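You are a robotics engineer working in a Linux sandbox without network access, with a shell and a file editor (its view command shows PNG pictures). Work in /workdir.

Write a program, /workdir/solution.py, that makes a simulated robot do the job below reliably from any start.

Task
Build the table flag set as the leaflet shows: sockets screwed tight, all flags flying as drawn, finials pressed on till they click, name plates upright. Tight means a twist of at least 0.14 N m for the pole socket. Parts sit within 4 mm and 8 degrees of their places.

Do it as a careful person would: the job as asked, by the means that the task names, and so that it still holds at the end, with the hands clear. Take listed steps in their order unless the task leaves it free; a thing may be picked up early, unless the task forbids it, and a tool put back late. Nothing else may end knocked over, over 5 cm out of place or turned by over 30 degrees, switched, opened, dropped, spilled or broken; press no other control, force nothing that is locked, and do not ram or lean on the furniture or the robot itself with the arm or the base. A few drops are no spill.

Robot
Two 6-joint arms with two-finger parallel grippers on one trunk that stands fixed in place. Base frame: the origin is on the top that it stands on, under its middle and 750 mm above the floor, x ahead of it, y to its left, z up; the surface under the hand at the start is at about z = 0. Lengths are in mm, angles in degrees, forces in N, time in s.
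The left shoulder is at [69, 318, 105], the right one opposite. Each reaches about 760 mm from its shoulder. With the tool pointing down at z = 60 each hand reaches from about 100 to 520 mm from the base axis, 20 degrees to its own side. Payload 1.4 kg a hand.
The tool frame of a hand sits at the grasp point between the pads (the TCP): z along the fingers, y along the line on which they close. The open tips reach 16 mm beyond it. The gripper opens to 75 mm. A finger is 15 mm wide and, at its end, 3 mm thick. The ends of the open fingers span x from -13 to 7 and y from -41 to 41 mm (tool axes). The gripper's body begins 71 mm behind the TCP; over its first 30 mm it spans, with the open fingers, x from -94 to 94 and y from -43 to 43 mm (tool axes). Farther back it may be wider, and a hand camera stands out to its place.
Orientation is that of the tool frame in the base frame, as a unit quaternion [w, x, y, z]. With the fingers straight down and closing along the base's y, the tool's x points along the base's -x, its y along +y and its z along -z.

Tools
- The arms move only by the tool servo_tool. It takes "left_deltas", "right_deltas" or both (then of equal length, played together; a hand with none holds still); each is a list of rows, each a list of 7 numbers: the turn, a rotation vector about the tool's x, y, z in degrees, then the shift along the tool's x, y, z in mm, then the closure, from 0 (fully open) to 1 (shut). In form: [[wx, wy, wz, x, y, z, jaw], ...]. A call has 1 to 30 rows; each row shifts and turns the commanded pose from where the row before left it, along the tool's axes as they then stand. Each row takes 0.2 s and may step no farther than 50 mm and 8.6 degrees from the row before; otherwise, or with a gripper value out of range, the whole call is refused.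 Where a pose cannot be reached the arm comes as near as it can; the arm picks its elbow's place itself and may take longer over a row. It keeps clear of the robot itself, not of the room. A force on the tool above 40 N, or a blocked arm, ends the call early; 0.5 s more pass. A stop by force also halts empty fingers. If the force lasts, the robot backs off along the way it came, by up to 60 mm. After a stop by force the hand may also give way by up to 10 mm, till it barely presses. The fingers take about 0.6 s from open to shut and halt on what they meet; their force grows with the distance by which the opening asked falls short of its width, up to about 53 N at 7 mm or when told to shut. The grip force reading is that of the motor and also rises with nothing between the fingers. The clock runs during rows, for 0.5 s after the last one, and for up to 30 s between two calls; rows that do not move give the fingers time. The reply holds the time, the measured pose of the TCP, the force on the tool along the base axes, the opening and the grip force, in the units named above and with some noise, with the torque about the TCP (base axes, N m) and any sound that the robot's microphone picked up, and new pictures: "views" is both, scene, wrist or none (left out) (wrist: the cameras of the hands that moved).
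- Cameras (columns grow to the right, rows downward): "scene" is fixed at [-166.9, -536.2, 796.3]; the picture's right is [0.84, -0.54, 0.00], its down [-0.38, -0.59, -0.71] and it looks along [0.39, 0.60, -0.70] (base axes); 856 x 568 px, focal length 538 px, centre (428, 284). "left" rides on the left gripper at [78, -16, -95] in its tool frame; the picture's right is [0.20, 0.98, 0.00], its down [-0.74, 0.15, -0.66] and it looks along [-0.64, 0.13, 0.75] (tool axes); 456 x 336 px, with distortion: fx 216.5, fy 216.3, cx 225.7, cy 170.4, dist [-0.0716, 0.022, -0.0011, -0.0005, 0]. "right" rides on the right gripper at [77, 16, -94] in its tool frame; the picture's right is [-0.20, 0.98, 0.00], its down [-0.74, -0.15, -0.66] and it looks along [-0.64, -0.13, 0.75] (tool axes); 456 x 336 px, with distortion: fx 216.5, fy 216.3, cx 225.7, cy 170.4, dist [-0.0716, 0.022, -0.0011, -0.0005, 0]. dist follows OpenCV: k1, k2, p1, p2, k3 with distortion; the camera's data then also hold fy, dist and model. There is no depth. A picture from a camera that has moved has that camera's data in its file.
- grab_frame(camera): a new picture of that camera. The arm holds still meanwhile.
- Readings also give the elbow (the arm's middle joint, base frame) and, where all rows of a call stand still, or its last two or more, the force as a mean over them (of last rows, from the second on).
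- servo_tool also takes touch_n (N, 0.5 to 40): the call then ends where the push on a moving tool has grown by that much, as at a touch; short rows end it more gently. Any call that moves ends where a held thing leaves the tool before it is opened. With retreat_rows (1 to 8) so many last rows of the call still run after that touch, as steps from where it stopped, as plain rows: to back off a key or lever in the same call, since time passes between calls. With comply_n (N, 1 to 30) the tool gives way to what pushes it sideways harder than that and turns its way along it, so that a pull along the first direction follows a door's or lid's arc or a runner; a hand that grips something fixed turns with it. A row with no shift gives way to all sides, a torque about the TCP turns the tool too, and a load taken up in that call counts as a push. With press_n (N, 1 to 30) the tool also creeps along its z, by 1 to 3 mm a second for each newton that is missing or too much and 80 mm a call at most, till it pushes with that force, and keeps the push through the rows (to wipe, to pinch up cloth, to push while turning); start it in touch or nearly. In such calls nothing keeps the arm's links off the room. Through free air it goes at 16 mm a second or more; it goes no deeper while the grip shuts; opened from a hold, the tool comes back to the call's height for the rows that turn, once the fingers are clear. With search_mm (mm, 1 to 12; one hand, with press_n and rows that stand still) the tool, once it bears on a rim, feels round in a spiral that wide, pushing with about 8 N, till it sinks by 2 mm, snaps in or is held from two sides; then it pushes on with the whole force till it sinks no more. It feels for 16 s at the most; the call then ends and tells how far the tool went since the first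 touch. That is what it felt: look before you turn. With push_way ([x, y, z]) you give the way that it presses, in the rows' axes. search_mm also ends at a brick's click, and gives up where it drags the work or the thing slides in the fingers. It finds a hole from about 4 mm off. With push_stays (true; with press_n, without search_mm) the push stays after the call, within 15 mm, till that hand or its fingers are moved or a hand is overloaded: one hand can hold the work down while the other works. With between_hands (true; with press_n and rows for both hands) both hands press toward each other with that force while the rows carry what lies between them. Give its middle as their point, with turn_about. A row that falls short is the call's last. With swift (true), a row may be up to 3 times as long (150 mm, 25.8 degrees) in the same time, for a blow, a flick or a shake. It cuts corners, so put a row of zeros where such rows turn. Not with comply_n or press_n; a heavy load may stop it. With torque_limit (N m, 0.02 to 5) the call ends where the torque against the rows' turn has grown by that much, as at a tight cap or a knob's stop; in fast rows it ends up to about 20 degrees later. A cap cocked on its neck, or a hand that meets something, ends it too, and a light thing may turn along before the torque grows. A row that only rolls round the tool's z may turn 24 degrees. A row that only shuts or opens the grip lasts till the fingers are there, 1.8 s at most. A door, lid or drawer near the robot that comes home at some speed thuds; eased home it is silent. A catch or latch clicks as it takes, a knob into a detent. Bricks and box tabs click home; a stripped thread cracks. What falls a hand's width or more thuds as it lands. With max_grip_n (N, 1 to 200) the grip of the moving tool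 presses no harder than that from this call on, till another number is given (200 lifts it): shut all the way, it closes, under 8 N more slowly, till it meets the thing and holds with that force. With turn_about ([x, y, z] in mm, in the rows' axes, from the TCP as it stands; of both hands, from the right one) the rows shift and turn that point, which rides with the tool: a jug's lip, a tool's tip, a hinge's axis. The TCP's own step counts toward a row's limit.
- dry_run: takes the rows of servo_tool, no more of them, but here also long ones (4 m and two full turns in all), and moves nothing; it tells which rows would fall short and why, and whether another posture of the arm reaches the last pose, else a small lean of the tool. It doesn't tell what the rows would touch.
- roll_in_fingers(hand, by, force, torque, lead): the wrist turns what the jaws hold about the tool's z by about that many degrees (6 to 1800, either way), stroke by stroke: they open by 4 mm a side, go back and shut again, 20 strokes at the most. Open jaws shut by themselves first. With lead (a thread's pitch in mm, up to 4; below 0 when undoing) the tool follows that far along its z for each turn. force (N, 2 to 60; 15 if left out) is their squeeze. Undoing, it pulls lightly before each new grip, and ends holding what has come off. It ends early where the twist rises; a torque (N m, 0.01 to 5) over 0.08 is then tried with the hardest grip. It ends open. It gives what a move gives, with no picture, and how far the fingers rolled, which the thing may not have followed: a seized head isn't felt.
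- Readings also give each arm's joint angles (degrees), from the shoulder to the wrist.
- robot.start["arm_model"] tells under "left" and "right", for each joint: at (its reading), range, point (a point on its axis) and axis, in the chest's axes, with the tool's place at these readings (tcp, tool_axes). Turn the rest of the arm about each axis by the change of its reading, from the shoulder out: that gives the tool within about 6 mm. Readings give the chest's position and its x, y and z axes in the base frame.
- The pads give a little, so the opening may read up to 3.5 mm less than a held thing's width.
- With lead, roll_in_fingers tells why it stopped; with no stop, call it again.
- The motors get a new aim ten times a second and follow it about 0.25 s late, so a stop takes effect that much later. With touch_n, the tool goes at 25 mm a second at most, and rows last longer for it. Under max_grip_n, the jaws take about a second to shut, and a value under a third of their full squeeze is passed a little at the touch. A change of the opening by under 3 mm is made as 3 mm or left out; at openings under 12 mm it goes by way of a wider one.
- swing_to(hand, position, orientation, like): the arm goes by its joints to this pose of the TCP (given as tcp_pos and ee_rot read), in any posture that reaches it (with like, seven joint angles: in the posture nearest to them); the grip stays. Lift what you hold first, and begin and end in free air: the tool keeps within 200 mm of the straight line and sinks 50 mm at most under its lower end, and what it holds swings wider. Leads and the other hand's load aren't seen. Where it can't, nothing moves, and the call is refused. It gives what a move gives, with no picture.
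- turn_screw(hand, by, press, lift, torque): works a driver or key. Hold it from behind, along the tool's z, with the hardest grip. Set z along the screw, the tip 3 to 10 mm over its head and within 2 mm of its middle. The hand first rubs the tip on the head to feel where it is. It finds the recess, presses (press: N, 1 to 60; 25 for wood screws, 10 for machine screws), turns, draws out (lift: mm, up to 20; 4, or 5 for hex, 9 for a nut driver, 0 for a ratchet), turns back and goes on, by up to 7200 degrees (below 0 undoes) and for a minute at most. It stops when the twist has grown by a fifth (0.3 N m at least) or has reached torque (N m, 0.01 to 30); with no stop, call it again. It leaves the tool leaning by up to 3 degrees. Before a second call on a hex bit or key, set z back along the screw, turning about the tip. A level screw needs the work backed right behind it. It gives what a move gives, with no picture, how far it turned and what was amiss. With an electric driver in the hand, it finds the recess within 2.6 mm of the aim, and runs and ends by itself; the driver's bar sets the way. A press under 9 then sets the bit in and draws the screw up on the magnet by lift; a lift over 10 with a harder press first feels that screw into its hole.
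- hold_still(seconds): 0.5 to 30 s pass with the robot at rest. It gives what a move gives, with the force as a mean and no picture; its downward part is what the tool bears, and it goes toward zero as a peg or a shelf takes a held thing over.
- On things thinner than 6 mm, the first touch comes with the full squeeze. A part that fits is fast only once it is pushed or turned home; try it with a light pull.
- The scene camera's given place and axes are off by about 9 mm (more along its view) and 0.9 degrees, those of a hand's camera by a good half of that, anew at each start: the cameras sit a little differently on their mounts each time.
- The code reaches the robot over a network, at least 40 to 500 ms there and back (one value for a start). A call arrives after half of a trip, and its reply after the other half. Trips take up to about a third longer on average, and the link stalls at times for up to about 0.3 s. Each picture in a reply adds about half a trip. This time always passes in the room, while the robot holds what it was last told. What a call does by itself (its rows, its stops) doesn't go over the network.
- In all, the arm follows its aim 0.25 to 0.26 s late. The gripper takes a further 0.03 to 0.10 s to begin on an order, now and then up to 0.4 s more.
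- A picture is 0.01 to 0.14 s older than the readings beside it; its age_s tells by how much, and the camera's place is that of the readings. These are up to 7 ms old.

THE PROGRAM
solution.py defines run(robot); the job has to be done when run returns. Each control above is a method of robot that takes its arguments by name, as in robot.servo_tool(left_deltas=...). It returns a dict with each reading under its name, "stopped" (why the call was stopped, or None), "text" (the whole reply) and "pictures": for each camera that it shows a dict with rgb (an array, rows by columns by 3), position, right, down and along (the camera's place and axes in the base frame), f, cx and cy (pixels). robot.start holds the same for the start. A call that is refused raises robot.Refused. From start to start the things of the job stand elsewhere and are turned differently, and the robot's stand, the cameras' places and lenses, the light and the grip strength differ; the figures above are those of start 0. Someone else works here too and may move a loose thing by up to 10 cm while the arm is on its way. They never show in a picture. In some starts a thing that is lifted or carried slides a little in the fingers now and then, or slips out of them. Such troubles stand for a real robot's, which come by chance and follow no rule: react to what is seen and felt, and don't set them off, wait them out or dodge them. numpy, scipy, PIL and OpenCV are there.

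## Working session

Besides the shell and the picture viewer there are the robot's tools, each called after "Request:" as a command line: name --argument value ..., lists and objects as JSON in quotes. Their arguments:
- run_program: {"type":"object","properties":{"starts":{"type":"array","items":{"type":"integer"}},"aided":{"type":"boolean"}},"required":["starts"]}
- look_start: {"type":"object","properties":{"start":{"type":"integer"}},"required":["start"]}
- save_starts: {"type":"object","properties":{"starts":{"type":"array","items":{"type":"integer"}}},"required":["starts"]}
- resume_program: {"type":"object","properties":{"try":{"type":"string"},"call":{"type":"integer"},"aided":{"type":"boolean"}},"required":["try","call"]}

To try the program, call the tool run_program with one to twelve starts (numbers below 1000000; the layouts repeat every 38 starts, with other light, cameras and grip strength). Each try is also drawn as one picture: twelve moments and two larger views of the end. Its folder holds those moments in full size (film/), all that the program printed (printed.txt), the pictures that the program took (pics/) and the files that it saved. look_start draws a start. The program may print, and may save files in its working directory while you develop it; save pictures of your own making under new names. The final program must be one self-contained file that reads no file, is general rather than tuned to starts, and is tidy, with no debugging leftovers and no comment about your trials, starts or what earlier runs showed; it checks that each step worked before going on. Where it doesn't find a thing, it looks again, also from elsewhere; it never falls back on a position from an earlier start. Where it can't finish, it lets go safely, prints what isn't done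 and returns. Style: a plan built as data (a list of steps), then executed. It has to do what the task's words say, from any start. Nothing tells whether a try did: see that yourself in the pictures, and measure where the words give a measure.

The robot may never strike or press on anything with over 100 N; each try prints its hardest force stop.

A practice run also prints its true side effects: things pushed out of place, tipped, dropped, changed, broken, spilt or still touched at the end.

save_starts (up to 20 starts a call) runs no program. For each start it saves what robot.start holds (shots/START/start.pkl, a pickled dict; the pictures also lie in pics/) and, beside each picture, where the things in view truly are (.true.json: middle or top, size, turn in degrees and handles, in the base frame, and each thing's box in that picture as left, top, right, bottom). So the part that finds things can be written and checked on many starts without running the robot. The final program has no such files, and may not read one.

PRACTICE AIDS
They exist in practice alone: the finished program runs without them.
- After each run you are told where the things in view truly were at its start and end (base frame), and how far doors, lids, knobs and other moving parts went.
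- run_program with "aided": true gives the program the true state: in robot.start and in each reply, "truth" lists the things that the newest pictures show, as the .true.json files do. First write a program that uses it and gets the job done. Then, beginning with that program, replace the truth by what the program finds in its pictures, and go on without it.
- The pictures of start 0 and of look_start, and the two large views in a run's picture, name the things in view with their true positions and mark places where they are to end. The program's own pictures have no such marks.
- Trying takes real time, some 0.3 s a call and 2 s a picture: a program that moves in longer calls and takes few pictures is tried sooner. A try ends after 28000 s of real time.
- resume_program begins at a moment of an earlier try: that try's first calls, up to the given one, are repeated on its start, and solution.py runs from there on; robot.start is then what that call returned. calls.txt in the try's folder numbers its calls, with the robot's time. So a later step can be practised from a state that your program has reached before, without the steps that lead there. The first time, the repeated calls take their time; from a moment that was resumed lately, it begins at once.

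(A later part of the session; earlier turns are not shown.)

```bash
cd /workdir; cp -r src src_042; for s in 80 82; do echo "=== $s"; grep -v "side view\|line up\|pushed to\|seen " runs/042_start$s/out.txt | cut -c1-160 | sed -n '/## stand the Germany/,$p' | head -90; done
```

```text
=== 80
## stand the Germany plate in its slot 0
    Germany plate scores 0.89 0.89 (known 0.89 0.89), 0.8 mm from where it was, lean 1
    move: right cost 0.7 w 3.8 grasp at [-2.31  0.   33.  ] tilt 0 goal [ 290.06 -307.53   22.12] lean 0
    confirmed 0.96 0.96 [-0.11  0.35  0.12  0.83  0.01 -0.04]
    pick miss [-0.14  0.69 -0.87  0.01  0.03  0.04]
    in hand: width 3.2 support 0.91 n 32 [ 0.67 -0.1   0.29  0.06 -0.48  0.25] [0.43 0.22 1.04 0.28 1.08 0.31]
EXP let fall at [ 190.  -180.     0.5]
TROUBLE at call 104 []
stand the Germany plate in its slot: the Germany plate is not between the fingers
== ck 104 clock 303 cpu 45 next 0 stand the China plate in its slot
## stand the China plate in its slot 1
    China plate scores 0.36 0.66 (known 0.23 0.47), 9.3 mm from where it was, lean 0
    China plate scores 0.55 0.62 (known 0.21 0.24), 8.9 mm from where it was, lean 1
    China plate scores 0.68 0.72 (known 0.45 0.43), 9.1 mm from where it was, lean 0
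    move: right cost 0.2 w 3.8 grasp at [ 2.31 -0.   33.  ] tilt 0 goal [ 289.09 -102.53   22.1 ] lean 0
    confirmed 0.07 0.54 [ 0.07  0.01 -0.04 -0.29  0.14  0.03]
    pick miss [-0.24 -0.09  0.33  0.    0.3   0.02]
    in hand: width 3.2 support 0.62 n 32 [ 0.24 -0.11  0.11 -0.54  0.46  0.28] [0.46 0.24 1.04 0.34 1.16 0.35]
    move: right cost 0.3 w 3.8 grasp at [ 3.19 -0.06 32.19] tilt 1 goal [ 289.09 -102.53   22.1 ] lean 0
    in hand: width 3.2 support 0.63 n 33 [-0.41 -0.03  0.17  1.11  0.21  0.01] [0.44 0.23 1.03 0.36 1.05 0.34]
    in hand: width 3.2 support 0.52 n 32 [ 0.21 -0.08  0.07 -0.41 -0.44  0.14] [0.45 0.25 1.04 0.45 1.08 0.38]
    peck [0. 0.] above [-0.36 -0.05  3.26] reached [ 0.09 -0.23 -6.37] [ 0.09 -0.23 -6.37] [ 0.3 -1.2  2.2]
    slid 6 0.8808089542323359 [ 1.23 -5.41  6.97  7.51  0.08 -0.01]
    seat support 0.52
    China plate scores 0.64 0.67 (known 0.64 0.67), 3.2 mm from where it was, lean 7
    China plate scores 0.78 0.75 (known 0.77 0.69), 2.1 mm from where it was, lean 3
    in seat? China plate -0.5317941343365824 [-0.48 -2.11 -1.75]
    in seat? China plate -0.5317941343365824 [-0.48 -2.11 -1.75]
== ck 154 clock 457 cpu 52 next 0 stand the Germany plate in its slot
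## stand the Germany plate in its slot 1
    Germany plate scores 0.78 0.78 (known 0.35 0.35), 28.5 mm from where it was, lean 99
    Germany plate scores 0.84 0.84 (known 0.33 0.33), 29.3 mm from where it was, lean 84
    move: right cost 11.8 w 34.2 grasp at [26.85 15.2  17.1 ] tilt 90 goal [0. 0. 0.] lean 0
    confirmed 0.77 0.77 [ 0.27  0.1   0.15 -0.2  -0.02  0.12]
    pick miss [-1.45 -1.58  2.48 -0.15  0.1   0.03]
TROUBLE at call 172 []
stand the Germany plate in its slot: the fingers missed the Germany plate and shut to 0 mm
== ck 173 clock 520 cpu 56 next 0 stand the Germany plate in its slot
## stand the Germany plate in its slot 2
    Germany plate scores 0.74 0.74 (known 0.74 0.74), 2.9 mm from where it was, lean 95
    move: right cost 12.6 w 34.2 grasp at [-26.61  14.4   17.1 ] tilt 90 goal [0. 0. 0.] lean 0
    confirmed 0.55 0.55 [ 0.    0.58 -0.19 -0.45  0.36 -0.15]
    pick miss [-1.4   0.03  4.3   0.02  0.31  0.1 ]
    in hand: width 33.0 support 0.73 n 62 [-0.25 -0.09  1.72 -0.62  2.46 -1.12] [0.12 0.21 0.26 0.8  0.39 0.18]
    move: right cost 0.0 w 34.2 grasp at [-25.79  19.65  17.33] tilt 89 goal [0. 0. 0.] lean 0
    meet right 10.416476448096043 3.8 [25.69  0.   33.  ]
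    in hand: width 33.0 support 0.78 n 63 [ 1.17 -0.13  1.66 -0.42  0.8   0.14] [0.2  0.22 0.19 0.41 0.34 0.67]
    offered 0.93 0.93 [ 0.81 -0.33 -0.93  2.1   0.86  1.31]
    pick miss [ 0.71  1.12 -0.77  0.23 -0.06  0.05]
    in hand: width 3.2 support 0.96 n 49 [-0.23  0.12  0.16  0.08  0.31  0.35] [0.16 0.21 1.06 0.23 0.54 0.16]
    move: left cost 3.2 w 3.8 grasp at [25.5  -0.1  31.73] tilt 0 goal [150.  -80.    0.5] lean 0
    in hand: width 3.2 support 0.99 n 49 [-0.02 -0.02  0.   -0.18 -0.19 -0.2 ] [0.17 0.21 1.06 0.23 0.55 0.17]
    set down miss [-0.35  0.57 -0.44  0.01 -0.05 -0.01]
    Germany plate scores 0.86 0.86 (known 0.86 0.86), 4.4 mm from where it was, lean 1
    move: right cost 0.6 w 3.8 grasp at [-0.89  0.   33.28] tilt 10 goal [ 290.68 -309.01   21.66] lean 0
    confirmed 0.67 0.67 [ 0.04  0.07 -0.46  0.74  0.19 -0.04]
    pick miss [-0.72 -0.67  0.03 -0.21  0.11  0.18]
    in hand: width 3.0 support 0.90 n 30 [ 0.03 -0.58  0.82  0.1   0.14  0.66] [0.41 0.23 1.09 0.3  1.32 0.37]
    move: right cost 0.6 w 3.8 grasp at [-2.    0.6  30.98] tilt 10 goal [ 290.68 -309.01   21.66] lean 0
    in hand: width 3.0 support 0.81 n 30 [-0.03  0.2  -0.25  0.05  0.88 -0.13] [0.56 0.23 1.1  0.33 1.8  0.42]
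    in hand: width 3.0 support 0.93 n 30 [ 0.38 -0.03  0.15  0.2   0.32 -0.12] [0.53 0.22 1.09 0.31 1.7  0.4 ]
    peck [0. 0.] above [ 0.98 -0.92  2.22] reached [ 0.78 -0.28 -5.56] [ 0.78 -0.28 -5.56] [0.6 1.1 2.1]
    slid 6 -1.5850238041283333 [ 0.68  3.42  7.92 -8.39  0.05 -0.16]
    seat support 0.75
    in seat? Germany plate 4.402161740959873 [-0.28  0.04  2.2 ]
## end
the flag set is built
end clock 722.0 cpu 61 calls 249
=== 82
## stand the Germany plate in its slot 0
    Germany plate scores 0.95 0.95 (known 0.95 0.95), 0.6 mm from where it was, lean 1
    move: right cost 6.5 w 3.8 grasp at [22.    0.   30.77] tilt 30 goal [390.9   78.18  21.77] lean 3
    confirmed 0.79 0.79 [ 0.06  0.82  0.12  1.61 -0.3   0.18]
    pick miss [-1.62  1.74 -3.12  0.15  0.49  0.  ]
    in hand: width 3.0 support 0.93 n 53 [-1.73  0.35 -1.05  0.78  0.78 -0.23] [0.4  0.28 0.74 0.25 0.49 0.22]
EXP let fall at [270.    0.    0.5]
TROUBLE at call 105 []
stand the Germany plate in its slot: the Germany plate is not between the fingers
== ck 105 clock 277 cpu 56 next 0 stand the China plate in its slot
## stand the China plate in its slot 1
    China plate scores 0.95 0.93 (known 0.02 0.03), 74.5 mm from where it was, lean 93
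    China plate scores 0.92 0.95 (known 0.02 0.03), 74.4 mm from where it was, lean 93
    move: right cost 11.9 w 34.2 grasp at [-26.61  14.4   17.1 ] tilt 90 goal [0. 0. 0.] lean 0
    confirmed 0.98 0.95 [ 0.46  0.29 -0.74  0.51  0.1   0.36]
    pick miss [ 0.45  0.53  1.64  0.05 -0.22 -0.08]
    in hand: width 32.9 support 0.97 n 56 [ 0.67 -0.17  1.    0.68 -0.37  1.09] [0.24 0.17 0.27 0.78 0.42 0.17]
    move: right cost 0.0 w 34.2 grasp at [-27.88  16.7   17.15] tilt 91 goal [0. 0. 0.] lean 0
    meet right 0.48362512865942686 3.8 [27.11  0.   33.28]
    in hand: width 32.9 support 0.92 n 57 [ 0.58 -0.05  0.25 -0.61 -1.03 -0.19] [0.18 0.2  0.43 0.47 0.44 0.65]
    offered 0.56 0.72 [ 0.49 -7.03 -1.13 -8.34  0.21 -0.75]
    pick miss [-0.12  0.49 -1.23  0.33 -0.33 -0.11]
TROUBLE at call 135 ['stopped in row 2 (right hand): the held thing left the tool; the commanded pose is now the measured one']
stand the China plate in its slot: the left arm was stopped: stopped in row 2 (right hand): the held thing left the tool; the commanded pose is now the measured
TROUBLE at call 136 []
back off: the China plate is not between the fingers
== ck 136 clock 349 cpu 59 next 0 stand the Germany plate in its slot
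## stand the Germany plate in its slot 1
    Germany plate scores 0.81 0.81 (known 0.40 0.40), 41.9 mm from where it was, lean 77
    Germany plate scores 0.84 0.84 (known 0.38 0.38), 48.2 mm from where it was, lean 100
    move: left cost 11.9 w 34.2 grasp at [-26.85  15.2   17.1 ] tilt 90 goal [0. 0. 0.] lean 0
    held up right [-1.67  0.22 -0.3  -0.03 -3.14 -1.23] [3.  3.1 1.1] 107
    held up right [-1.96  0.18  0.65 -1.34 -3.64 -1.53] [ 2.  -0.4  2.8] 151
    held up right [-2.21  0.12  0.89 -1.46 -3.78 -1.52] [2.1 0.3 2.8] 200
    confirmed 0.90 0.90 [ 0.2  -0.12 -0.35  0.26  0.21  0.11]
    pick miss [-2.09  2.13  2.38  0.28  0.03 -0.11]
    in hand: width 32.9 support 0.83 n 57 [ 0.49  0.27  0.75 -0.06 -0.7   0.63] [0.17 0.22 0.31 0.86 0.46 0.19]
    move: left cost 0.0 w 34.2 grasp at [-25.55  17.85  16.83] tilt 90 goal [0. 0. 0.] lean 0
    meet left 6.257964010648419 3.8 [22.    0.   30.77]
    in hand: width 32.9 support 0.77 n 57 [-0.41 -0.13  0.41 -0.19  1.31 -0.06] [0.36 0.22 0.18 0.21 0.5  0.84]
    offered 0.94 0.94 [ 4.2   5.33 -0.14  0.37  0.17 -0.35]
    pick miss [-0.63 -0.03 -0.77  0.24 -0.02  0.29]
    in hand: width 3.0 support 0.95 n 54 [-0.44 -0.   -0.63 -0.31 -0.78  0.16] [0.4  0.27 0.74 0.24 0.49 0.19]
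    move: right cost 2.8 w 3.8 grasp at [21.67 -0.02 29.03] tilt 29 goal [390.9   78.18  21.77] lean 3
    in hand: width 3.0 support 0.93 n 54 [-0.05 -0.03 -0.32 -0.08  0.39 -0.12] [0.43 0.27 0.74 0.26 0.51 0.2 ]
    in hand: width 3.0 support 0.97 n 53 [-0.24  0.08 -0.02  0.08  0.27 -0.05] [0.41 0.27 0.74 0.24 0.48 0.19]
    peck [0. 0.] above [-0.76 -0.89  1.58] reached [-0.64 -0.54 -5.38] [-0.64 -0.54 -5.38] [3.  3.7 0.6]
    slid 6 -0.7936661327540406 [-3.59  0.87  6.67 -0.15 -7.48 -0.59]
    seat support 0.98
    in seat? Germany plate -0.8103281404373135 [ 0.01  0.4  -1.  ]
== ck 204 clock 536 cpu 66 next 0 stand the China plate in its slot
## stand the China plate in its slot 2
    China plate scores 0.02 0.06 (known 0.02 0.04), 78.6 mm from where it was, lean 86
the China plate is not where it was
TROUBLE at call 270 []
stand the China plate in its slot: not every China plate is to be seen
== ck 271 clock 734 cpu 81 next 0 stand the China plate in its slot
## stand the China plate in its slot 3
    China plate scores 0.03 0.08 (known 0.02 0.03), 95.7 mm from where it was, lean 97
the China plate is not where it was
TROUBLE at call 338 []
stand the China plate in its slot: not every China plate is to be seen
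== ck 339 clock 945 cpu 97 next 0 stand the China plate in its slot
## stand the China plate in its slot 4
    China plate scores 0.02 0.03 (known 0.02 0.03), 1.0 mm from where it was, lean 18
the China plate is not where it was
no camera gets to see the place
TROUBLE at call 408 []
stand the China plate in its slot: not every China plate is to be seen
== ck 409 clock 1168 cpu 112 next 0 stand the China plate in its slot
## stand the China plate in its slot 5
    China plate scores 0.02 0.07 (known 0.02 0.03), 79.6 mm from where it was, lean 90
the China plate is not where it was
TROUBLE at call 478 []
stand the China plate in its slot: not every China plate is to be seen
## end
not done
end clock 1415.8 cpu 138 calls 483
```

```bash
cd /workdir && cat > tend.py <<'EOF'
# tend.py RUN [names]: last known truth of things
import sys,glob,pickle
for d in sorted(glob.glob(f'/workdir/runs/{sys.argv[1]}_start*')):
    try: L=pickle.load(open(d+'/log.pkl','rb'))['calls']
    except Exception: continue
    last={}
    for n,k,r in L:
        T=r.get('truth')
        if not T: continue
        if not isinstance(T,list): T=sum([v if isinstance(v,list) else v['things'] for v in T.values()],[])
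        for t in T:
            if any(x in t['name'] for x in sys.argv[2:]) and 'yaw' in t: last[t['name']]=(t['centre'],t['yaw'],t['tilt'])
    print(d[-11:],last)
EOF
python tend.py 042 "name plate"
```

```text
042_start56 {'china name plate': ([348.0, -385.0, 25.0], 0.0, 0), 'germany name plate': ([348.0, -350.0, 25.0], 0.0, 0)}
042_start60 {'china name plate': ([348.0, -385.0, 25.0], 0.0, 0), 'germany name plate': ([348.0, -350.0, 25.0], 0.0, 0)}
042_start63 {'china name plate': ([323.0, 187.0, 39.0], 24.0, 0), 'germany name plate': ([138.0, 102.0, 39.0], -156.0, 0)}
042_start72 {'china name plate': ([333.0, -338.0, 25.0], 2.0, 0), 'germany name plate': ([331.0, -303.0, 25.0], 2.0, 0)}
042_start74 {'china name plate': ([284.0, -385.0, 25.0], -8.0, 0), 'germany name plate': ([288.0, -350.0, 25.0], -8.0, 0)}
042_start79 {'china name plate': ([335.0, -46.0, 39.0], 13.0, 0), 'germany name plate': ([136.0, -92.0, 39.0], 13.0, 0)}
042_start80 {'china name plate': ([288.0, -105.0, 39.0], 90.0, 0), 'germany name plate': ([288.0, -309.0, 43.0], -90.0, 6)}
042_start81 {'china name plate': ([366.0, 118.0, 39.0], 175.0, 0), 'germany name plate': ([162.0, 132.0, 39.0], 176.0, 0)}
042_start82 {'china name plate': ([393.0, 75.0, 39.0], -2.0, 0), 'germany name plate': ([269.0, -45.0, 2.0], -73.0, 90)}
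042_start83 {'china name plate': ([377.0, -123.0, 39.0], 178.0, 0), 'germany name plate': ([172.0, -115.0, 39.0], -3.0, 0)}
042_start84 {'china name plate': ([374.0, -34.0, 39.0], -3.0, 0), 'germany name plate': ([169.0, -24.0, 39.0], -3.0, 0)}
042_start85 {'china name plate': ([332.0, 10.0, 39.0], 15.0, 0), 'germany name plate': ([136.0, -45.0, 39.0], -164.0, 0)}
```

```bash
cd /workdir && tail -32 runs/042_start80/out.txt | cut -c1-170; grep -h "in seat? .*plate" runs/04[012]_*/out.txt | awk '{printf "%.1f ", $5}'; echo; python vv.py 042_start80 "Germany plate" 70 4 236 -250
```

```text
    move: left cost 3.2 w 3.8 grasp at [25.5  -0.1  31.73] tilt 0 goal [150.  -80.    0.5] lean 0
    in hand: width 3.2 support 0.99 n 49 [-0.02 -0.02  0.   -0.18 -0.19 -0.2 ] [0.17 0.21 1.06 0.23 0.55 0.17]
      line up 0.5 1.111138665917279 [-0.04 -0.08 -0.16  0.06  0.32  0.01] 159
    set down miss [-0.35  0.57 -0.44  0.01 -0.05 -0.01]
    Germany plate scores 0.86 0.86 (known 0.86 0.86), 4.4 mm from where it was, lean 1
    move: right cost 0.6 w 3.8 grasp at [-0.89  0.   33.28] tilt 10 goal [ 290.68 -309.01   21.66] lean 0
    confirmed 0.67 0.67 [ 0.04  0.07 -0.46  0.74  0.19 -0.04]
      line up 0.7 0.7837656158262659 [ 0.01 -0.01  0.06 -0.19 -0.    0.12] 31
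    pick miss [-0.72 -0.67  0.03 -0.21  0.11  0.18]
    in hand: width 3.0 support 0.90 n 30 [ 0.03 -0.58  0.82  0.1   0.14  0.66] [0.41 0.23 1.09 0.3  1.32 0.37]
    move: right cost 0.6 w 3.8 grasp at [-2.    0.6  30.98] tilt 10 goal [ 290.68 -309.01   21.66] lean 0
    in hand: width 3.0 support 0.81 n 30 [-0.03  0.2  -0.25  0.05  0.88 -0.13] [0.56 0.23 1.1  0.33 1.8  0.42]
    base seen 0.62 0.79 [-1.12  1.22  0.15] [-0.31 -0.05  0.19]
      line up 0.7 1.7009166050611233 [ 0.    0.15 -0.09 -0.17  0.05  0.08] 82
    in hand: width 3.0 support 0.93 n 30 [ 0.38 -0.03  0.15  0.2   0.32 -0.12] [0.53 0.22 1.09 0.31 1.7  0.4 ]
    base seen 0.61 0.75 [ 0.04 -0.52  0.29] [-0.05 -0.07 -0.  ]
      line up 0.4 1.3788346690380595 [-0.01  0.01 -0.02 -0.3  -0.07 -0.05] 119
    peck [0. 0.] above [ 0.98 -0.92  2.22] reached [ 0.78 -0.28 -5.56] [ 0.78 -0.28 -5.56] [0.6 1.1 2.1]
    slid 6 -1.5850238041283333 [ 0.68  3.42  7.92 -8.39  0.05 -0.16]
    pushed to (2, 7.0) [-0.36  0.63  2.49 -8.54  0.56 -0.26] 3.6
    pushed to (2, 4) [-0.79 -1.29  0.37 -5.48  0.59 -0.3 ] 3.6
    pushed to (2, 1) [-0.62 -2.45 -0.55 -2.56  0.44 -0.23] 3.6
    pushed to (1, -1, 2) [ 0.01 -3.01 -0.71 -0.19  0.54  0.93] 3.6
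    pushed to (1, -1, -2) [-0.19 -3.07 -0.87  0.1   0.05 -1.17] 3.6
    pushed to (0, 0) [-0.23 -2.37 -0.79  0.03  0.17 -0.5 ] 3.6
    base seen 0.52 0.68 [-1.24  0.93 -0.09] [ 0.07  0.11 -0.22]
    base seen 0.08 0.59 [ 3.7   0.26 -0.34] [ 0.02  0.16 -0.18]
    seat support 0.75
    in seat? Germany plate 4.402161740959873 [-0.28  0.04  2.2 ]
## end
the flag set is built
end clock 722.0 cpu 61 calls 249
-0.6 -1.0 -1.5 -1.5 -1.5 1.3 1.3 -0.5 7.0 7.1 7.1 2.4 2.4 3.2 3.2 9.1 9.1 -1.1 -1.6 0.8 0.8 -0.2 1.7 -1.0 0.0 -0.2 0.6 0.6 -0.1 -0.1 -0.6 -0.5 -1.1 -0.3 -0.9 -1.0 -2.0 -0.5 -0.5 4.4 -1.3 -1.3 -0.8 -1.0 -1.4 -0.8 -1.5 -1.3 -1.6 
```

View /workdir/v/a.png

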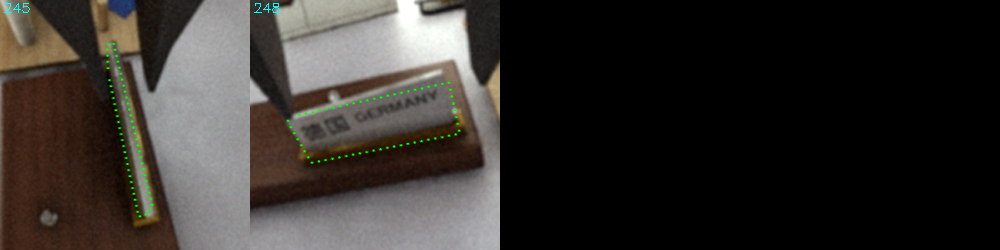

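```bash
cd /workdir && cat > t100.py <<'EOF'
import build; build.build((),'S.py')
from vv import *
import re,glob
def tl(v):
    T=v.truth if hasattr(v,'truth') else None
    return T
for d in sorted(glob.glob('runs/04[012]_start*')):
    run=d[5:]; cs=calls(run); D={c:pickle.load(open(f'{d}/views/{c:04d}.pkl','rb')) for c in cs}
    for name,k in (('China plate',0),('Germany plate',1)):
        prev=False
        for i,c in enumerate(cs[:-1]):
            th={n:(p,h) for n,p,h in D[c]['things']}
            if name not in th or 'base' not in th: continue
            p,h=th[name]; inb=(inverse(th['base'][0])@p)[:3,3]
            if prev and not h and abs(inb[2]-22)<.1 and length(inb[:2]-SLOTS[k])<.1:
                v0,v1=vload(run,c),vload(run,cs[i+1]); base=next(t for t in v1.things if t.kind is BASE); part=next(t for t in v1.things if t.kind.name==name)
                others=[t for t in v1.things if t is not part]
                class C: pass
                cell=C(); cell.base=base; cell.others=lambda *b:[t for t in v1.things if t not in b]
                import io,contextlib
                with contextlib.redirect_stdout(io.StringIO()): views=[v0,by_base(cell,v1,part.pose[:3,3])]
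                T=D[cs[i+1]]['truth'] or []
                if not isinstance(T,list): T=sum([v if isinstance(v,list) else v['things'] for v in T.values()],[])
                tr=next(((t['centre'][2],t['tilt']) for t in T if t['name'].startswith(name.split()[0].lower()+' name')),None)
                s=''
                for end in (0,45,-45):
                    st=part.pose@shift(end)@turn(Y,end/45*5.3)@shift(-end)
                    f=fit_thing(part.kind,st,views,others,(1.5,1.5,2,3,3,3),(5,3,2))
                    r=(carry(f.pose,part.kind.corners)[:,2]-carry(part.pose,part.kind.corners)[:,2]); pitch=np.degrees(np.arcsin((inverse(part.pose)@f.pose)[2,0]))
                    s+=f' | {f.support:.2f} rise {r.max():5.1f} pitch {pitch:5.1f}'
                print(run,name[:3],c,tr,s)
            prev=h
EOF
python t100.py; for f in runs/04[12]_*/out.txt; do grep -A7 "^    slid " $f | awk -v f=${f:5:11} '/slid/{printf "\n%s slid %s %.1f :", f,$2,$3} /slid|pushed to/{s=$0; sub(/.*\[/,"",s); sub(/\].*/,"",s); split(s,a," "); printf " (%.1f %.1f %.1f)",a[1],a[2],a[3]}'; done
```

```text
040_start66 Chi 864 (39.0, 0)  | 0.78 rise  -0.6 pitch   0.4 | 0.71 rise  -0.5 pitch  -0.0 | 0.73 rise   2.0 pitch   1.4
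040_start66 Ger 904 (39.0, 0)  | 0.93 rise  -1.0 pitch   0.5 | 0.88 rise   1.8 pitch  -0.2 | 0.87 rise   4.0 pitch   2.6
040_start70 Chi 1005 (39.0, 8)  | 0.52 rise  -4.9 pitch   0.0 | 0.30 rise   8.8 pitch  -8.0 | 0.33 rise   6.9 pitch   5.6
040_start70 Ger 1046 (39.0, 0)  | 0.93 rise  -1.5 pitch  -0.2 | 0.75 rise   8.2 pitch  -3.7 | 0.69 rise   9.6 pitch   8.3
040_start71 Chi 1094 (39.0, 0)  | 0.57 rise  -0.5 pitch   0.3 | 0.40 rise   8.2 pitch  -5.0 | 0.63 rise   3.3 pitch   2.4
040_start71 Ger 1133 (39.0, 0)  | 0.95 rise  -0.5 pitch   0.2 | 0.73 rise   8.9 pitch  -6.6 | 0.82 rise   5.0 pitch   4.6
040_start75 Chi 1083 (44.0, 6)  | 0.78 rise   7.0 pitch  -4.6 | 0.78 rise   7.5 pitch  -4.9 | 0.77 rise   7.6 pitch  -4.6
040_start75 Chi 1268 (39.0, 0)  | 0.58 rise  -1.1 pitch   0.4 | 0.33 rise   8.1 pitch  -7.1 | 0.38 rise  10.5 pitch   8.4
040_start75 Ger 1201 (44.0, 10)  | 0.63 rise   0.3 pitch  -1.2 | 0.59 rise   8.7 pitch  -5.1 | 0.62 rise   6.2 pitch   4.0
040_start75 Ger 1311 (44.0, 9)  | 0.58 rise   1.1 pitch   2.1 | 0.54 rise   8.3 pitch  -3.7 | 0.57 rise   9.8 pitch   8.2
040_start76 Ger 916 (39.0, 0)  | 0.97 rise  -1.6 pitch  -0.3 | 0.92 rise   3.8 pitch  -2.2 | 0.84 rise   5.2 pitch   4.0
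040_start77 Chi 987 (39.0, 8)  | 0.48 rise  -3.5 pitch  -0.3 | 0.28 rise   7.9 pitch  -8.1 | 0.26 rise   9.4 pitch   9.1
040_start77 Ger 1030 (39.0, 0)  | 0.88 rise  -0.2 pitch  -1.1 | 0.75 rise   5.2 pitch  -2.8 | 0.70 rise   9.6 pitch   6.6
041_start63 Ger 969 (44.0, 10)  | 0.90 rise   1.7 pitch  -2.7 | 0.54 rise   4.4 pitch  -2.0 | 0.68 rise   8.7 pitch   6.4
041_start73 Chi 875 (39.0, 0)  | 0.67 rise  -1.0 pitch  -0.2 | 0.55 rise   5.3 pitch  -5.1 | 0.66 rise   2.5 pitch   2.2
041_start75 Chi 1051 (39.0, 0)  | 0.68 rise  -0.2 pitch   0.1 | 0.68 rise   1.3 pitch  -0.6 | 0.66 rise   4.6 pitch   4.4
041_start75 Ger 1094 (39.0, 8)  | 0.51 rise   1.5 pitch  -1.2 | 0.52 rise   7.3 pitch  -5.8 | 0.52 rise   7.4 pitch   5.3
041_start77 Chi 843 (39.0, 8)  | 0.44 rise  -4.3 pitch  -0.1 | 0.28 rise   4.7 pitch  -6.0 | 0.21 rise   6.4 pitch   5.6
041_start77 Ger 910 (39.0, 0)  | 0.93 rise  -0.6 pitch  -0.5 | 0.84 rise   3.5 pitch  -3.5 | 0.82 rise   2.9 pitch   2.3
041_start78 Chi 941 (39.0, 0)  | 0.72 rise  -0.5 pitch  -0.2 | 0.71 rise   2.3 pitch  -2.5 | 0.69 rise   2.5 pitch   1.5
041_start78 Ger 980 (39.0, 0)  | 0.94 rise  -1.1 pitch   0.2 | 0.74 rise   8.5 pitch  -6.7 | 0.74 rise   8.5 pitch   6.2
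042_start63 Ger 188 (39.0, 0)  | 0.93 rise  -0.9 pitch   0.3 | 0.72 rise   9.3 pitch  -6.6 | 0.75 rise   7.6 pitch   6.4
042_start79 Chi 132 (39.0, 0)  | 0.88 rise  -1.0 pitch   0.7 | 0.65 rise   5.4 pitch  -4.8 | 0.71 rise   4.8 pitch   4.8
042_start79 Ger 191 (39.0, 0)  | 0.86 rise  -2.0 pitch  -0.2 | 0.77 rise  10.1 pitch  -4.6 | 0.69 rise   8.9 pitch   5.8
042_start80 Chi 144 (39.0, 0)  | 0.52 rise   1.3 pitch   0.8 | 0.49 rise   9.5 pitch  -5.6 | 0.58 rise  10.9 pitch   9.0
042_start80 Ger 245 (43.0, 6)  | 0.75 rise   4.4 pitch   2.7 | 0.71 rise   7.8 pitch  -4.1 | 0.82 rise   7.8 pitch   5.3
042_start81 Chi 160 (39.0, 0)  | 0.87 rise  -1.3 pitch  -0.1 | 0.60 rise  11.7 pitch  -9.2 | 0.84 rise  -0.7 pitch   0.2
042_start81 Ger 221 (39.0, 0)  | 0.94 rise  -1.3 pitch  -0.7 | 0.79 rise   7.3 pitch  -4.5 | 0.79 rise   7.6 pitch   4.9
042_start82 Ger 200 (2.0, 90)  | 0.98 rise  -0.8 pitch  -0.2 | 0.62 rise   8.3 pitch  -6.6 | 0.69 rise   6.8 pitch   6.1
042_start83 Chi 193 (39.0, 0)  | 0.72 rise  -1.0 pitch  -0.0 | 0.50 rise   5.2 pitch  -2.7 | 0.64 rise   2.0 pitch   2.5
042_start83 Ger 236 (39.0, 0)  | 0.95 rise  -1.4 pitch  -0.2 | 0.72 rise   7.6 pitch  -6.3 | 0.70 rise   8.8 pitch   6.8
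042_start84 Chi 101 (39.0, 0)  | 0.91 rise  -0.8 pitch   0.1 | 0.70 rise   7.8 pitch  -7.4 | 0.69 rise   5.2 pitch   5.2
042_start84 Ger 144 (39.0, 0)  | 0.92 rise  -1.5 pitch  -0.6 | 0.78 rise   7.6 pitch  -7.2 | 0.85 rise   4.8 pitch   4.3
042_start85 Ger 226 (39.0, 0)  | 0.95 rise  -1.6 pitch  -0.6 | 0.76 rise  12.6 pitch -10.8 | 0.85 rise  10.1 pitch   8.7

041_start63 slid 6 -3.7 : (-1.4 0.6 5.3) (-1.0 0.4 3.0) (1.8 0.7 1.5) (2.0 0.8 1.8) (2.1 1.2 1.8) (2.4 1.1 2.0) (2.0 1.1 1.8)
041_start63 slid 10 3.0 : (-7.2 -2.1 5.0) (-7.4 -2.1 2.4) (-4.0 -2.0 0.1) (-4.1 -1.9 0.3) (-3.5 -1.4 0.4) (-3.2 -1.4 0.5) (-3.3 -1.3 0.6)
041_start73 slid 6 0.4 : (-4.1 -2.4 8.4) (-2.7 -2.9 2.9) (-1.1 -1.4 -1.4) (-0.2 -0.9 -2.2) (-0.1 -0.3 -2.3) (0.3 -0.6 -2.2) (-0.1 -0.6 -2.3)
041_start73 slid 6 -0.3 : (-3.8 -1.1 3.7) (-2.7 -2.4 -0.7) (-1.8 -1.5 -1.7) (-0.2 -1.1 -3.0) (0.1 -0.4 -3.6) (0.5 -0.6 -3.4) (0.2 -0.5 -3.3)
041_start75 slid 6 1.8 : (0.7 -5.8 4.3) (0.2 -6.2 2.2) (0.9 -4.2 -2.3) (-0.5 -2.9 -2.1) (-0.7 -1.8 -1.1) (-0.4 -2.4 -1.9) (-0.2 -2.6 -1.7)
041_start75 slid 6 3.8 : (0.4 -7.9 5.6) (0.0 -7.5 2.9) (0.1 -4.2 -1.7) (-0.2 -3.4 -1.9) (-0.4 -3.0 -1.6) (0.5 -3.8 -1.8) (-0.3 -2.9 -1.9)
041_start77 slid 6 0.0 : (-4.2 0.7 4.7) (-3.1 -0.4 3.1) (-1.2 -0.8 0.7) (0.2 -0.6 -2.0) (0.9 -0.6 -1.9) (1.0 -0.7 -2.0) (0.3 -0.5 -2.0)
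041_start77 slid 6 -0.2 : (-4.0 1.4 6.3) (-3.3 1.0 2.2) (-0.7 0.2 -2.9) (0.5 0.1 -4.0) (1.3 0.5 -4.3) (1.5 0.2 -4.7) (0.9 0.4 -4.6)
041_start78 slid 6 1.2 : (3.1 -4.5 5.2) (1.5 -4.0 2.8) (0.1 -1.1 -2.1) (-0.5 -0.3 -2.1) (-0.8 0.2 -2.0) (-0.0 0.1 -2.0) (-0.3 0.3 -1.8)
041_start78 slid 6 1.8 : (-3.8 5.3 5.7) (-3.4 4.0 4.0) (-1.7 1.8 1.5) (-1.0 0.5 0.1) (-0.1 -0.3 0.2) (-1.0 0.2 -0.3) (-0.9 0.3 -0.3)
042_start63 slid 6 1.1 : (-5.0 -1.5 4.5) (-5.9 -1.6 1.6) (-4.3 -0.9 -0.8) (-2.4 -0.8 -2.5) (-2.0 -0.8 -2.5) (-2.9 -0.3 -2.3) (-2.3 -0.7 -2.3)
042_start63 slid 6 0.5 : (-4.2 -2.1 6.0) (-3.8 -2.5 2.6) (-1.2 -1.6 -3.2) (0.5 -1.1 -2.2) (0.7 -0.2 -1.7) (1.0 -0.7 -2.6) (0.7 -0.9 -2.7)
042_start79 slid 6 0.7 : (-5.1 -0.4 4.6) (-4.5 -1.1 2.6) (-2.1 -0.8 -1.2) (-1.2 -0.8 -0.8) (-0.3 -0.1 0.0) (-0.3 0.0 -0.1) (-1.4 0.2 -1.0)
042_start79 slid 6 0.7 : (-5.2 -0.3 7.4) (-3.0 -1.1 1.9) (-1.7 -0.8 -0.5) (0.1 -0.3 -3.0) (0.5 0.6 -2.7) (1.2 0.5 -3.0) (0.5 0.5 -2.9)
042_start80 slid 6 0.9 : (1.2 -5.4 7.0) (0.7 -4.5 3.2) (-0.1 -1.6 -1.8) (-0.3 -0.4 -2.2) (-0.4 0.1 -1.9) (0.4 -0.7 -2.1) (0.1 -0.1 -2.1)
042_start80 slid 6 -1.6 : (0.7 3.4 7.9) (-0.4 0.6 2.5) (-0.8 -1.3 0.4) (-0.6 -2.5 -0.6) (0.0 -3.0 -0.7) (-0.2 -3.1 -0.9) (-0.2 -2.4 -0.8)
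042_start81 slid 6 -1.1 : (-3.2 0.4 6.1) (-2.5 0.9 1.7) (-1.0 0.4 -1.3) (0.6 1.1 -1.8) (1.3 1.0 -1.8) (0.9 0.0 -1.9) (0.9 0.4 -2.3)
042_start81 slid 6 0.3 : (-5.5 -1.0 11.9) (-3.7 0.8 5.9) (-2.0 0.3 -1.0) (0.2 0.4 -1.1) (1.9 0.8 -0.6) (1.3 -0.8 -0.4) (1.7 -0.4 -0.4)
042_start82 slid 6 -0.8 : (-3.6 0.9 6.7) (-3.5 0.4 2.7) (-1.4 0.4 -3.5) (0.7 -0.5 -3.1) (1.6 -0.3 -2.5) (1.7 -0.5 -2.5) (1.1 0.1 -2.4)
042_start83 slid 6 0.4 : (-4.6 -0.9 1.9) (-5.9 -1.7 -1.4) (-4.4 -0.8 -1.8) (-2.7 -0.6 -2.1) (-2.1 -1.3 -2.7) (-1.1 -0.6 -2.8) (-2.6 -1.2 -2.8)
042_start83 slid 6 1.1 : (-5.8 1.1 7.6) (-3.6 -0.1 1.8) (-1.5 0.1 -2.4) (-0.5 -0.1 -3.6) (-0.2 0.7 -3.6) (0.7 0.3 -3.7) (0.1 0.6 -3.7)
042_start84 slid 6 0.1 : (-4.4 1.2 5.1) (-4.4 1.1 3.3) (-0.4 0.5 -2.4) (0.3 -0.1 -2.2) (0.7 -0.0 -2.2) (1.2 -0.4 -2.1) (0.9 0.0 -2.0)
042_start84 slid 6 1.2 : (-5.6 1.8 7.0) (-3.6 0.3 2.9) (-1.8 -0.1 -0.1) (-0.8 -0.3 -2.5) (0.5 0.5 -2.1) (0.7 0.4 -2.3) (-0.1 0.7 -2.3)
042_start85 slid 6 -0.4 : (-3.6 -0.4 3.4) (-3.8 -0.5 -1.1) (-2.4 -0.7 -1.7) (-2.0 0.1 -2.2) (0.1 -0.9 -2.2) (-0.1 -0.6 -2.0) (-0.9 -0.4 -2.3)
042_start85 slid 6 1.4 : (-5.6 -2.1 9.4) (-3.4 -0.7 1.1) (-0.2 0.2 -2.7) (0.8 0.6 -2.1) (2.0 0.6 -1.8) (1.8 0.0 -1.8) (0.7 -0.1 -1.9)
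```

```bash
cd /workdir && python tend.py 040 "name plate" | grep -v "25.0\], [-0-9.]*, 0), 'germ"; python tend.py 041 "name plate" | grep -v "25.0\], [-0-9.]*, 0), 'germ"; cat tt.py; sed -n '/## stand the Germany/,/== ck/p' runs/041_start63/out.txt | cut -c1-150 | head -50
```

```text
040_start66 {'china name plate': ([287.0, 95.0, 39.0], 90.0, 0), 'germany name plate': ([288.0, -109.0, 39.0], 90.0, 0)}
040_start70 {'china name plate': ([178.0, -2.0, 39.0], -18.0, 8), 'germany name plate': ([373.0, -63.0, 39.0], -18.0, 0)}
040_start71 {'china name plate': ([199.0, -18.0, 39.0], 15.0, 0), 'germany name plate': ([396.0, 36.0, 39.0], 15.0, 0)}
040_start75 {'china name plate': ([288.0, 96.0, 39.0], 89.0, 0), 'germany name plate': ([284.0, -105.0, 44.0], 90.0, 9)}
040_start76 {'china name plate': ([310.0, 140.0, 39.0], 6.0, 0), 'germany name plate': ([106.0, 119.0, 39.0], -175.0, 0)}
040_start77 {'china name plate': ([175.0, -3.0, 39.0], -11.0, 8), 'germany name plate': ([377.0, -39.0, 39.0], -11.0, 0)}
041_start73 {'china name plate': ([204.0, -44.0, 39.0], 29.0, 0), 'germany name plate': ([384.0, 54.0, 39.0], 29.0, 0)}
041_start77 {'china name plate': ([175.0, -2.0, 39.0], -11.0, 8), 'germany name plate': ([377.0, -38.0, 39.0], -11.0, 0)}
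041_start78 {'china name plate': ([197.0, 65.0, 39.0], 118.0, 0), 'germany name plate': ([292.0, -117.0, 39.0], -62.0, 0)}
import pickle,glob
def truth_at(run,call):
    T=pickle.load(open(f'/workdir/runs/{run}/views/{call:04d}.pkl','rb'))['truth'] or []
    if not isinstance(T,list): T=sum([v if isinstance(v,list) else v['things'] for v in T.values()],[])
    return T
def vcalls(run): return sorted(int(f[-8:-4]) for f in glob.glob(f'/workdir/runs/{run}/views/*.pkl'))
def track(run,name,lo,hi,near=None):
    last=None
    for c in vcalls(run):
        if lo<=c<=hi:
            s=sorted({(*map(int,t['centre']),int(t['yaw']),int(t['tilt'])) for t in truth_at(run,c) if name in t['name'] and 'yaw' in t and (near is None or abs(t['centre'][0]-near[0])+abs(t['centre'][1]-near[1])<near[2])})
            if s and s!=last: print(c,*s,end='; '); last=s
    print()
## stand the Germany pole in its socket 0
    move: left cost 0.2 w 7.7 grasp at [ 1.86  3.22 67.39] tilt 50 goal [183.85  73.16  36.58] lean 0
    base seen 0.50 0.98 [0.7  0.28 0.04] [-0.01  0.06  0.03]
      line up 0.5 1.0915584845090467 [ 0.11  0.   -0.12  0.12  0.45  0.23] 18
    base seen 0.48 0.93 [ 0.27  0.29 -0.14] [-0.01 -0.    0.01]
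    socket from the side 0.90 [ 0.25 -0.6  -0.34] way [ 0.54 -0.84  0.08]
    pole from the side 16.6 / 13.2 [ 8.99 -6.69]
    pole measured [ 3.11  7.9   6.48  6.27 -2.31  0.06] [-5.11 -6.59 18.98]
      line up 0.7 0.32534474713059724 [ 0.11  0.02 -0.07 -0.01  0.54  0.32] 28
    base seen 0.51 0.96 [ 0.82  0.24 -0.03] [-0.   -0.01  0.12]
    socket from the side 0.90 [-0.63 -1.   -0.48] way [ 0.53 -0.84  0.15]
    pole from the side 19.4 / 11.5 [ 0.39 -1.29]
    pole measured [ 0.29  0.37 -5.07  1.19 -0.52 -0.02] [ 0.38 -0.66 -1.03]
      line up 0.5 0.9907613765603527 [ 0.1  -0.18 -0.02  0.05  0.52  0.21] 47
    base seen 0.49 0.94 [-0.7  -0.48  0.23] [ 0.01  0.01 -0.16]
    socket from the side 0.86 [ 0.67 -1.01 -0.32] way [ 0.52 -0.84  0.16]
    pole from the side 24.4 / 14.0 [-0.27  0.81]
    pole measured [ 0.09 -0.01  4.43 -0.79  0.23  0.01] [-0.06 -0.28  7.03]
      line up 0.5 0.18711343871872949 [-0.06 -0.18 -0.03  0.26  0.32  0.05] 66
    base seen 0.49 0.97 [-0.23 -0.13 -0.12] [-0.03  0.01 -0.08]
    socket from the side 0.89 [ 0.66 -0.46 -0.57] way [ 0.52 -0.84  0.15]
    pole from the side 22.9 / 14.5 [ 0.44 -0.54]
    pole measured [ 0.06  0.4  -5.48  0.46 -0.12  0.02] [-0.63 -0.28 -1.62]
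      line up 0.4 0.12562599882304462 [-0.13 -0.35 -0.02  0.16  0.29 -0.01] 94
    peck [0. 0.] above [-0.12 -0.02  2.9 ] reached [ 0.17  0.07 -8.62] [ 0.17  0.07 -8.62] [-0.6  2.6  5.1]
    socket from the side 0.85 [ 1.15 -1.25 -0.21] way [ 0.52 -0.84  0.16]
    pole from the side 14.1 / 9.2 [ 0.36 -0.  ]
    pole astray [-0.06 -0.21]
    lower 14.46009541571459 [-0.04 -2.8  -1.33 -3.64  2.03  0.22] [-1.5  2.4  7.9] 46.0 7.0
TROUBLE at call 568 []
stand the Germany pole in its socket: the pole sticks on its way down
== ck 570 clock 1691 cpu 90 next 0 stand the office pole in its socket
## stand the Germany pole in its socket 1
    pole scores 0.75 0.75 (known 0.16 0.16), 42.3 mm from where it was, lean 96
    pole scores 0.77 0.77 (known 0.18 0.18), 43.4 mm from where it was, lean 89
    move: right cost 4.4 w 7.7 grasp at [-11.94   0.    69.21] tilt 70 goal [183.61  73.61  36.74] lean 0
    confirmed 0.70 0.70 [-0.19 -0.25 -0.05 -0.06 -0.06  0.08]
      line up 0.4 0.5452839662646506 [-0.12 -0.06 -0.19 -0.16 -0.02 -0.03] 232
    pick miss [ 0.45  0.87  1.15  0.24 -0.23  0.01]
    move: right cost 0.1 w 7.7 grasp at [-12.77   0.    66.74] tilt 70 goal [183.61  73.61  36.74] lean 0
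    base seen 0.43 0.86 [ 1.72 -0.08 -0.53] [ 0.05 -0.16  0.18]
      line up 0.5 0.4050034268249704 [ 0.07 -0.17 -0.14 -0.12 -0.25  0.2 ] 45
    base seen 0.56 0.86 [0.02 0.31 0.19] [0.03 0.04 0.12]
    socket from the side 0.83 [-0.76  1.02 -0.42] way [0.72 0.69 0.11]
    pole from the side 25.1 / 15.5 [ 3.69 -1.89]
    pole measured [ 1.96 -2.88  5.92 -1.53 -1.1   0.02] [-0.06  3.64 18.25]
      line up 0.5 0.9658420558885418 [ 0.19 -0.07 -0.25 -0.1  -0.29  0.24] 64
    base seen 0.49 0.81 [ 0.34 -0.05 -0.25] [-0.01 -0.   -0.1 ]
    socket from the side 0.81 [-0.95  1.36 -0.31] way [0.71 0.69 0.14]
    pole from the side 27.0 / 14.4 [-0.45  0.12]
```

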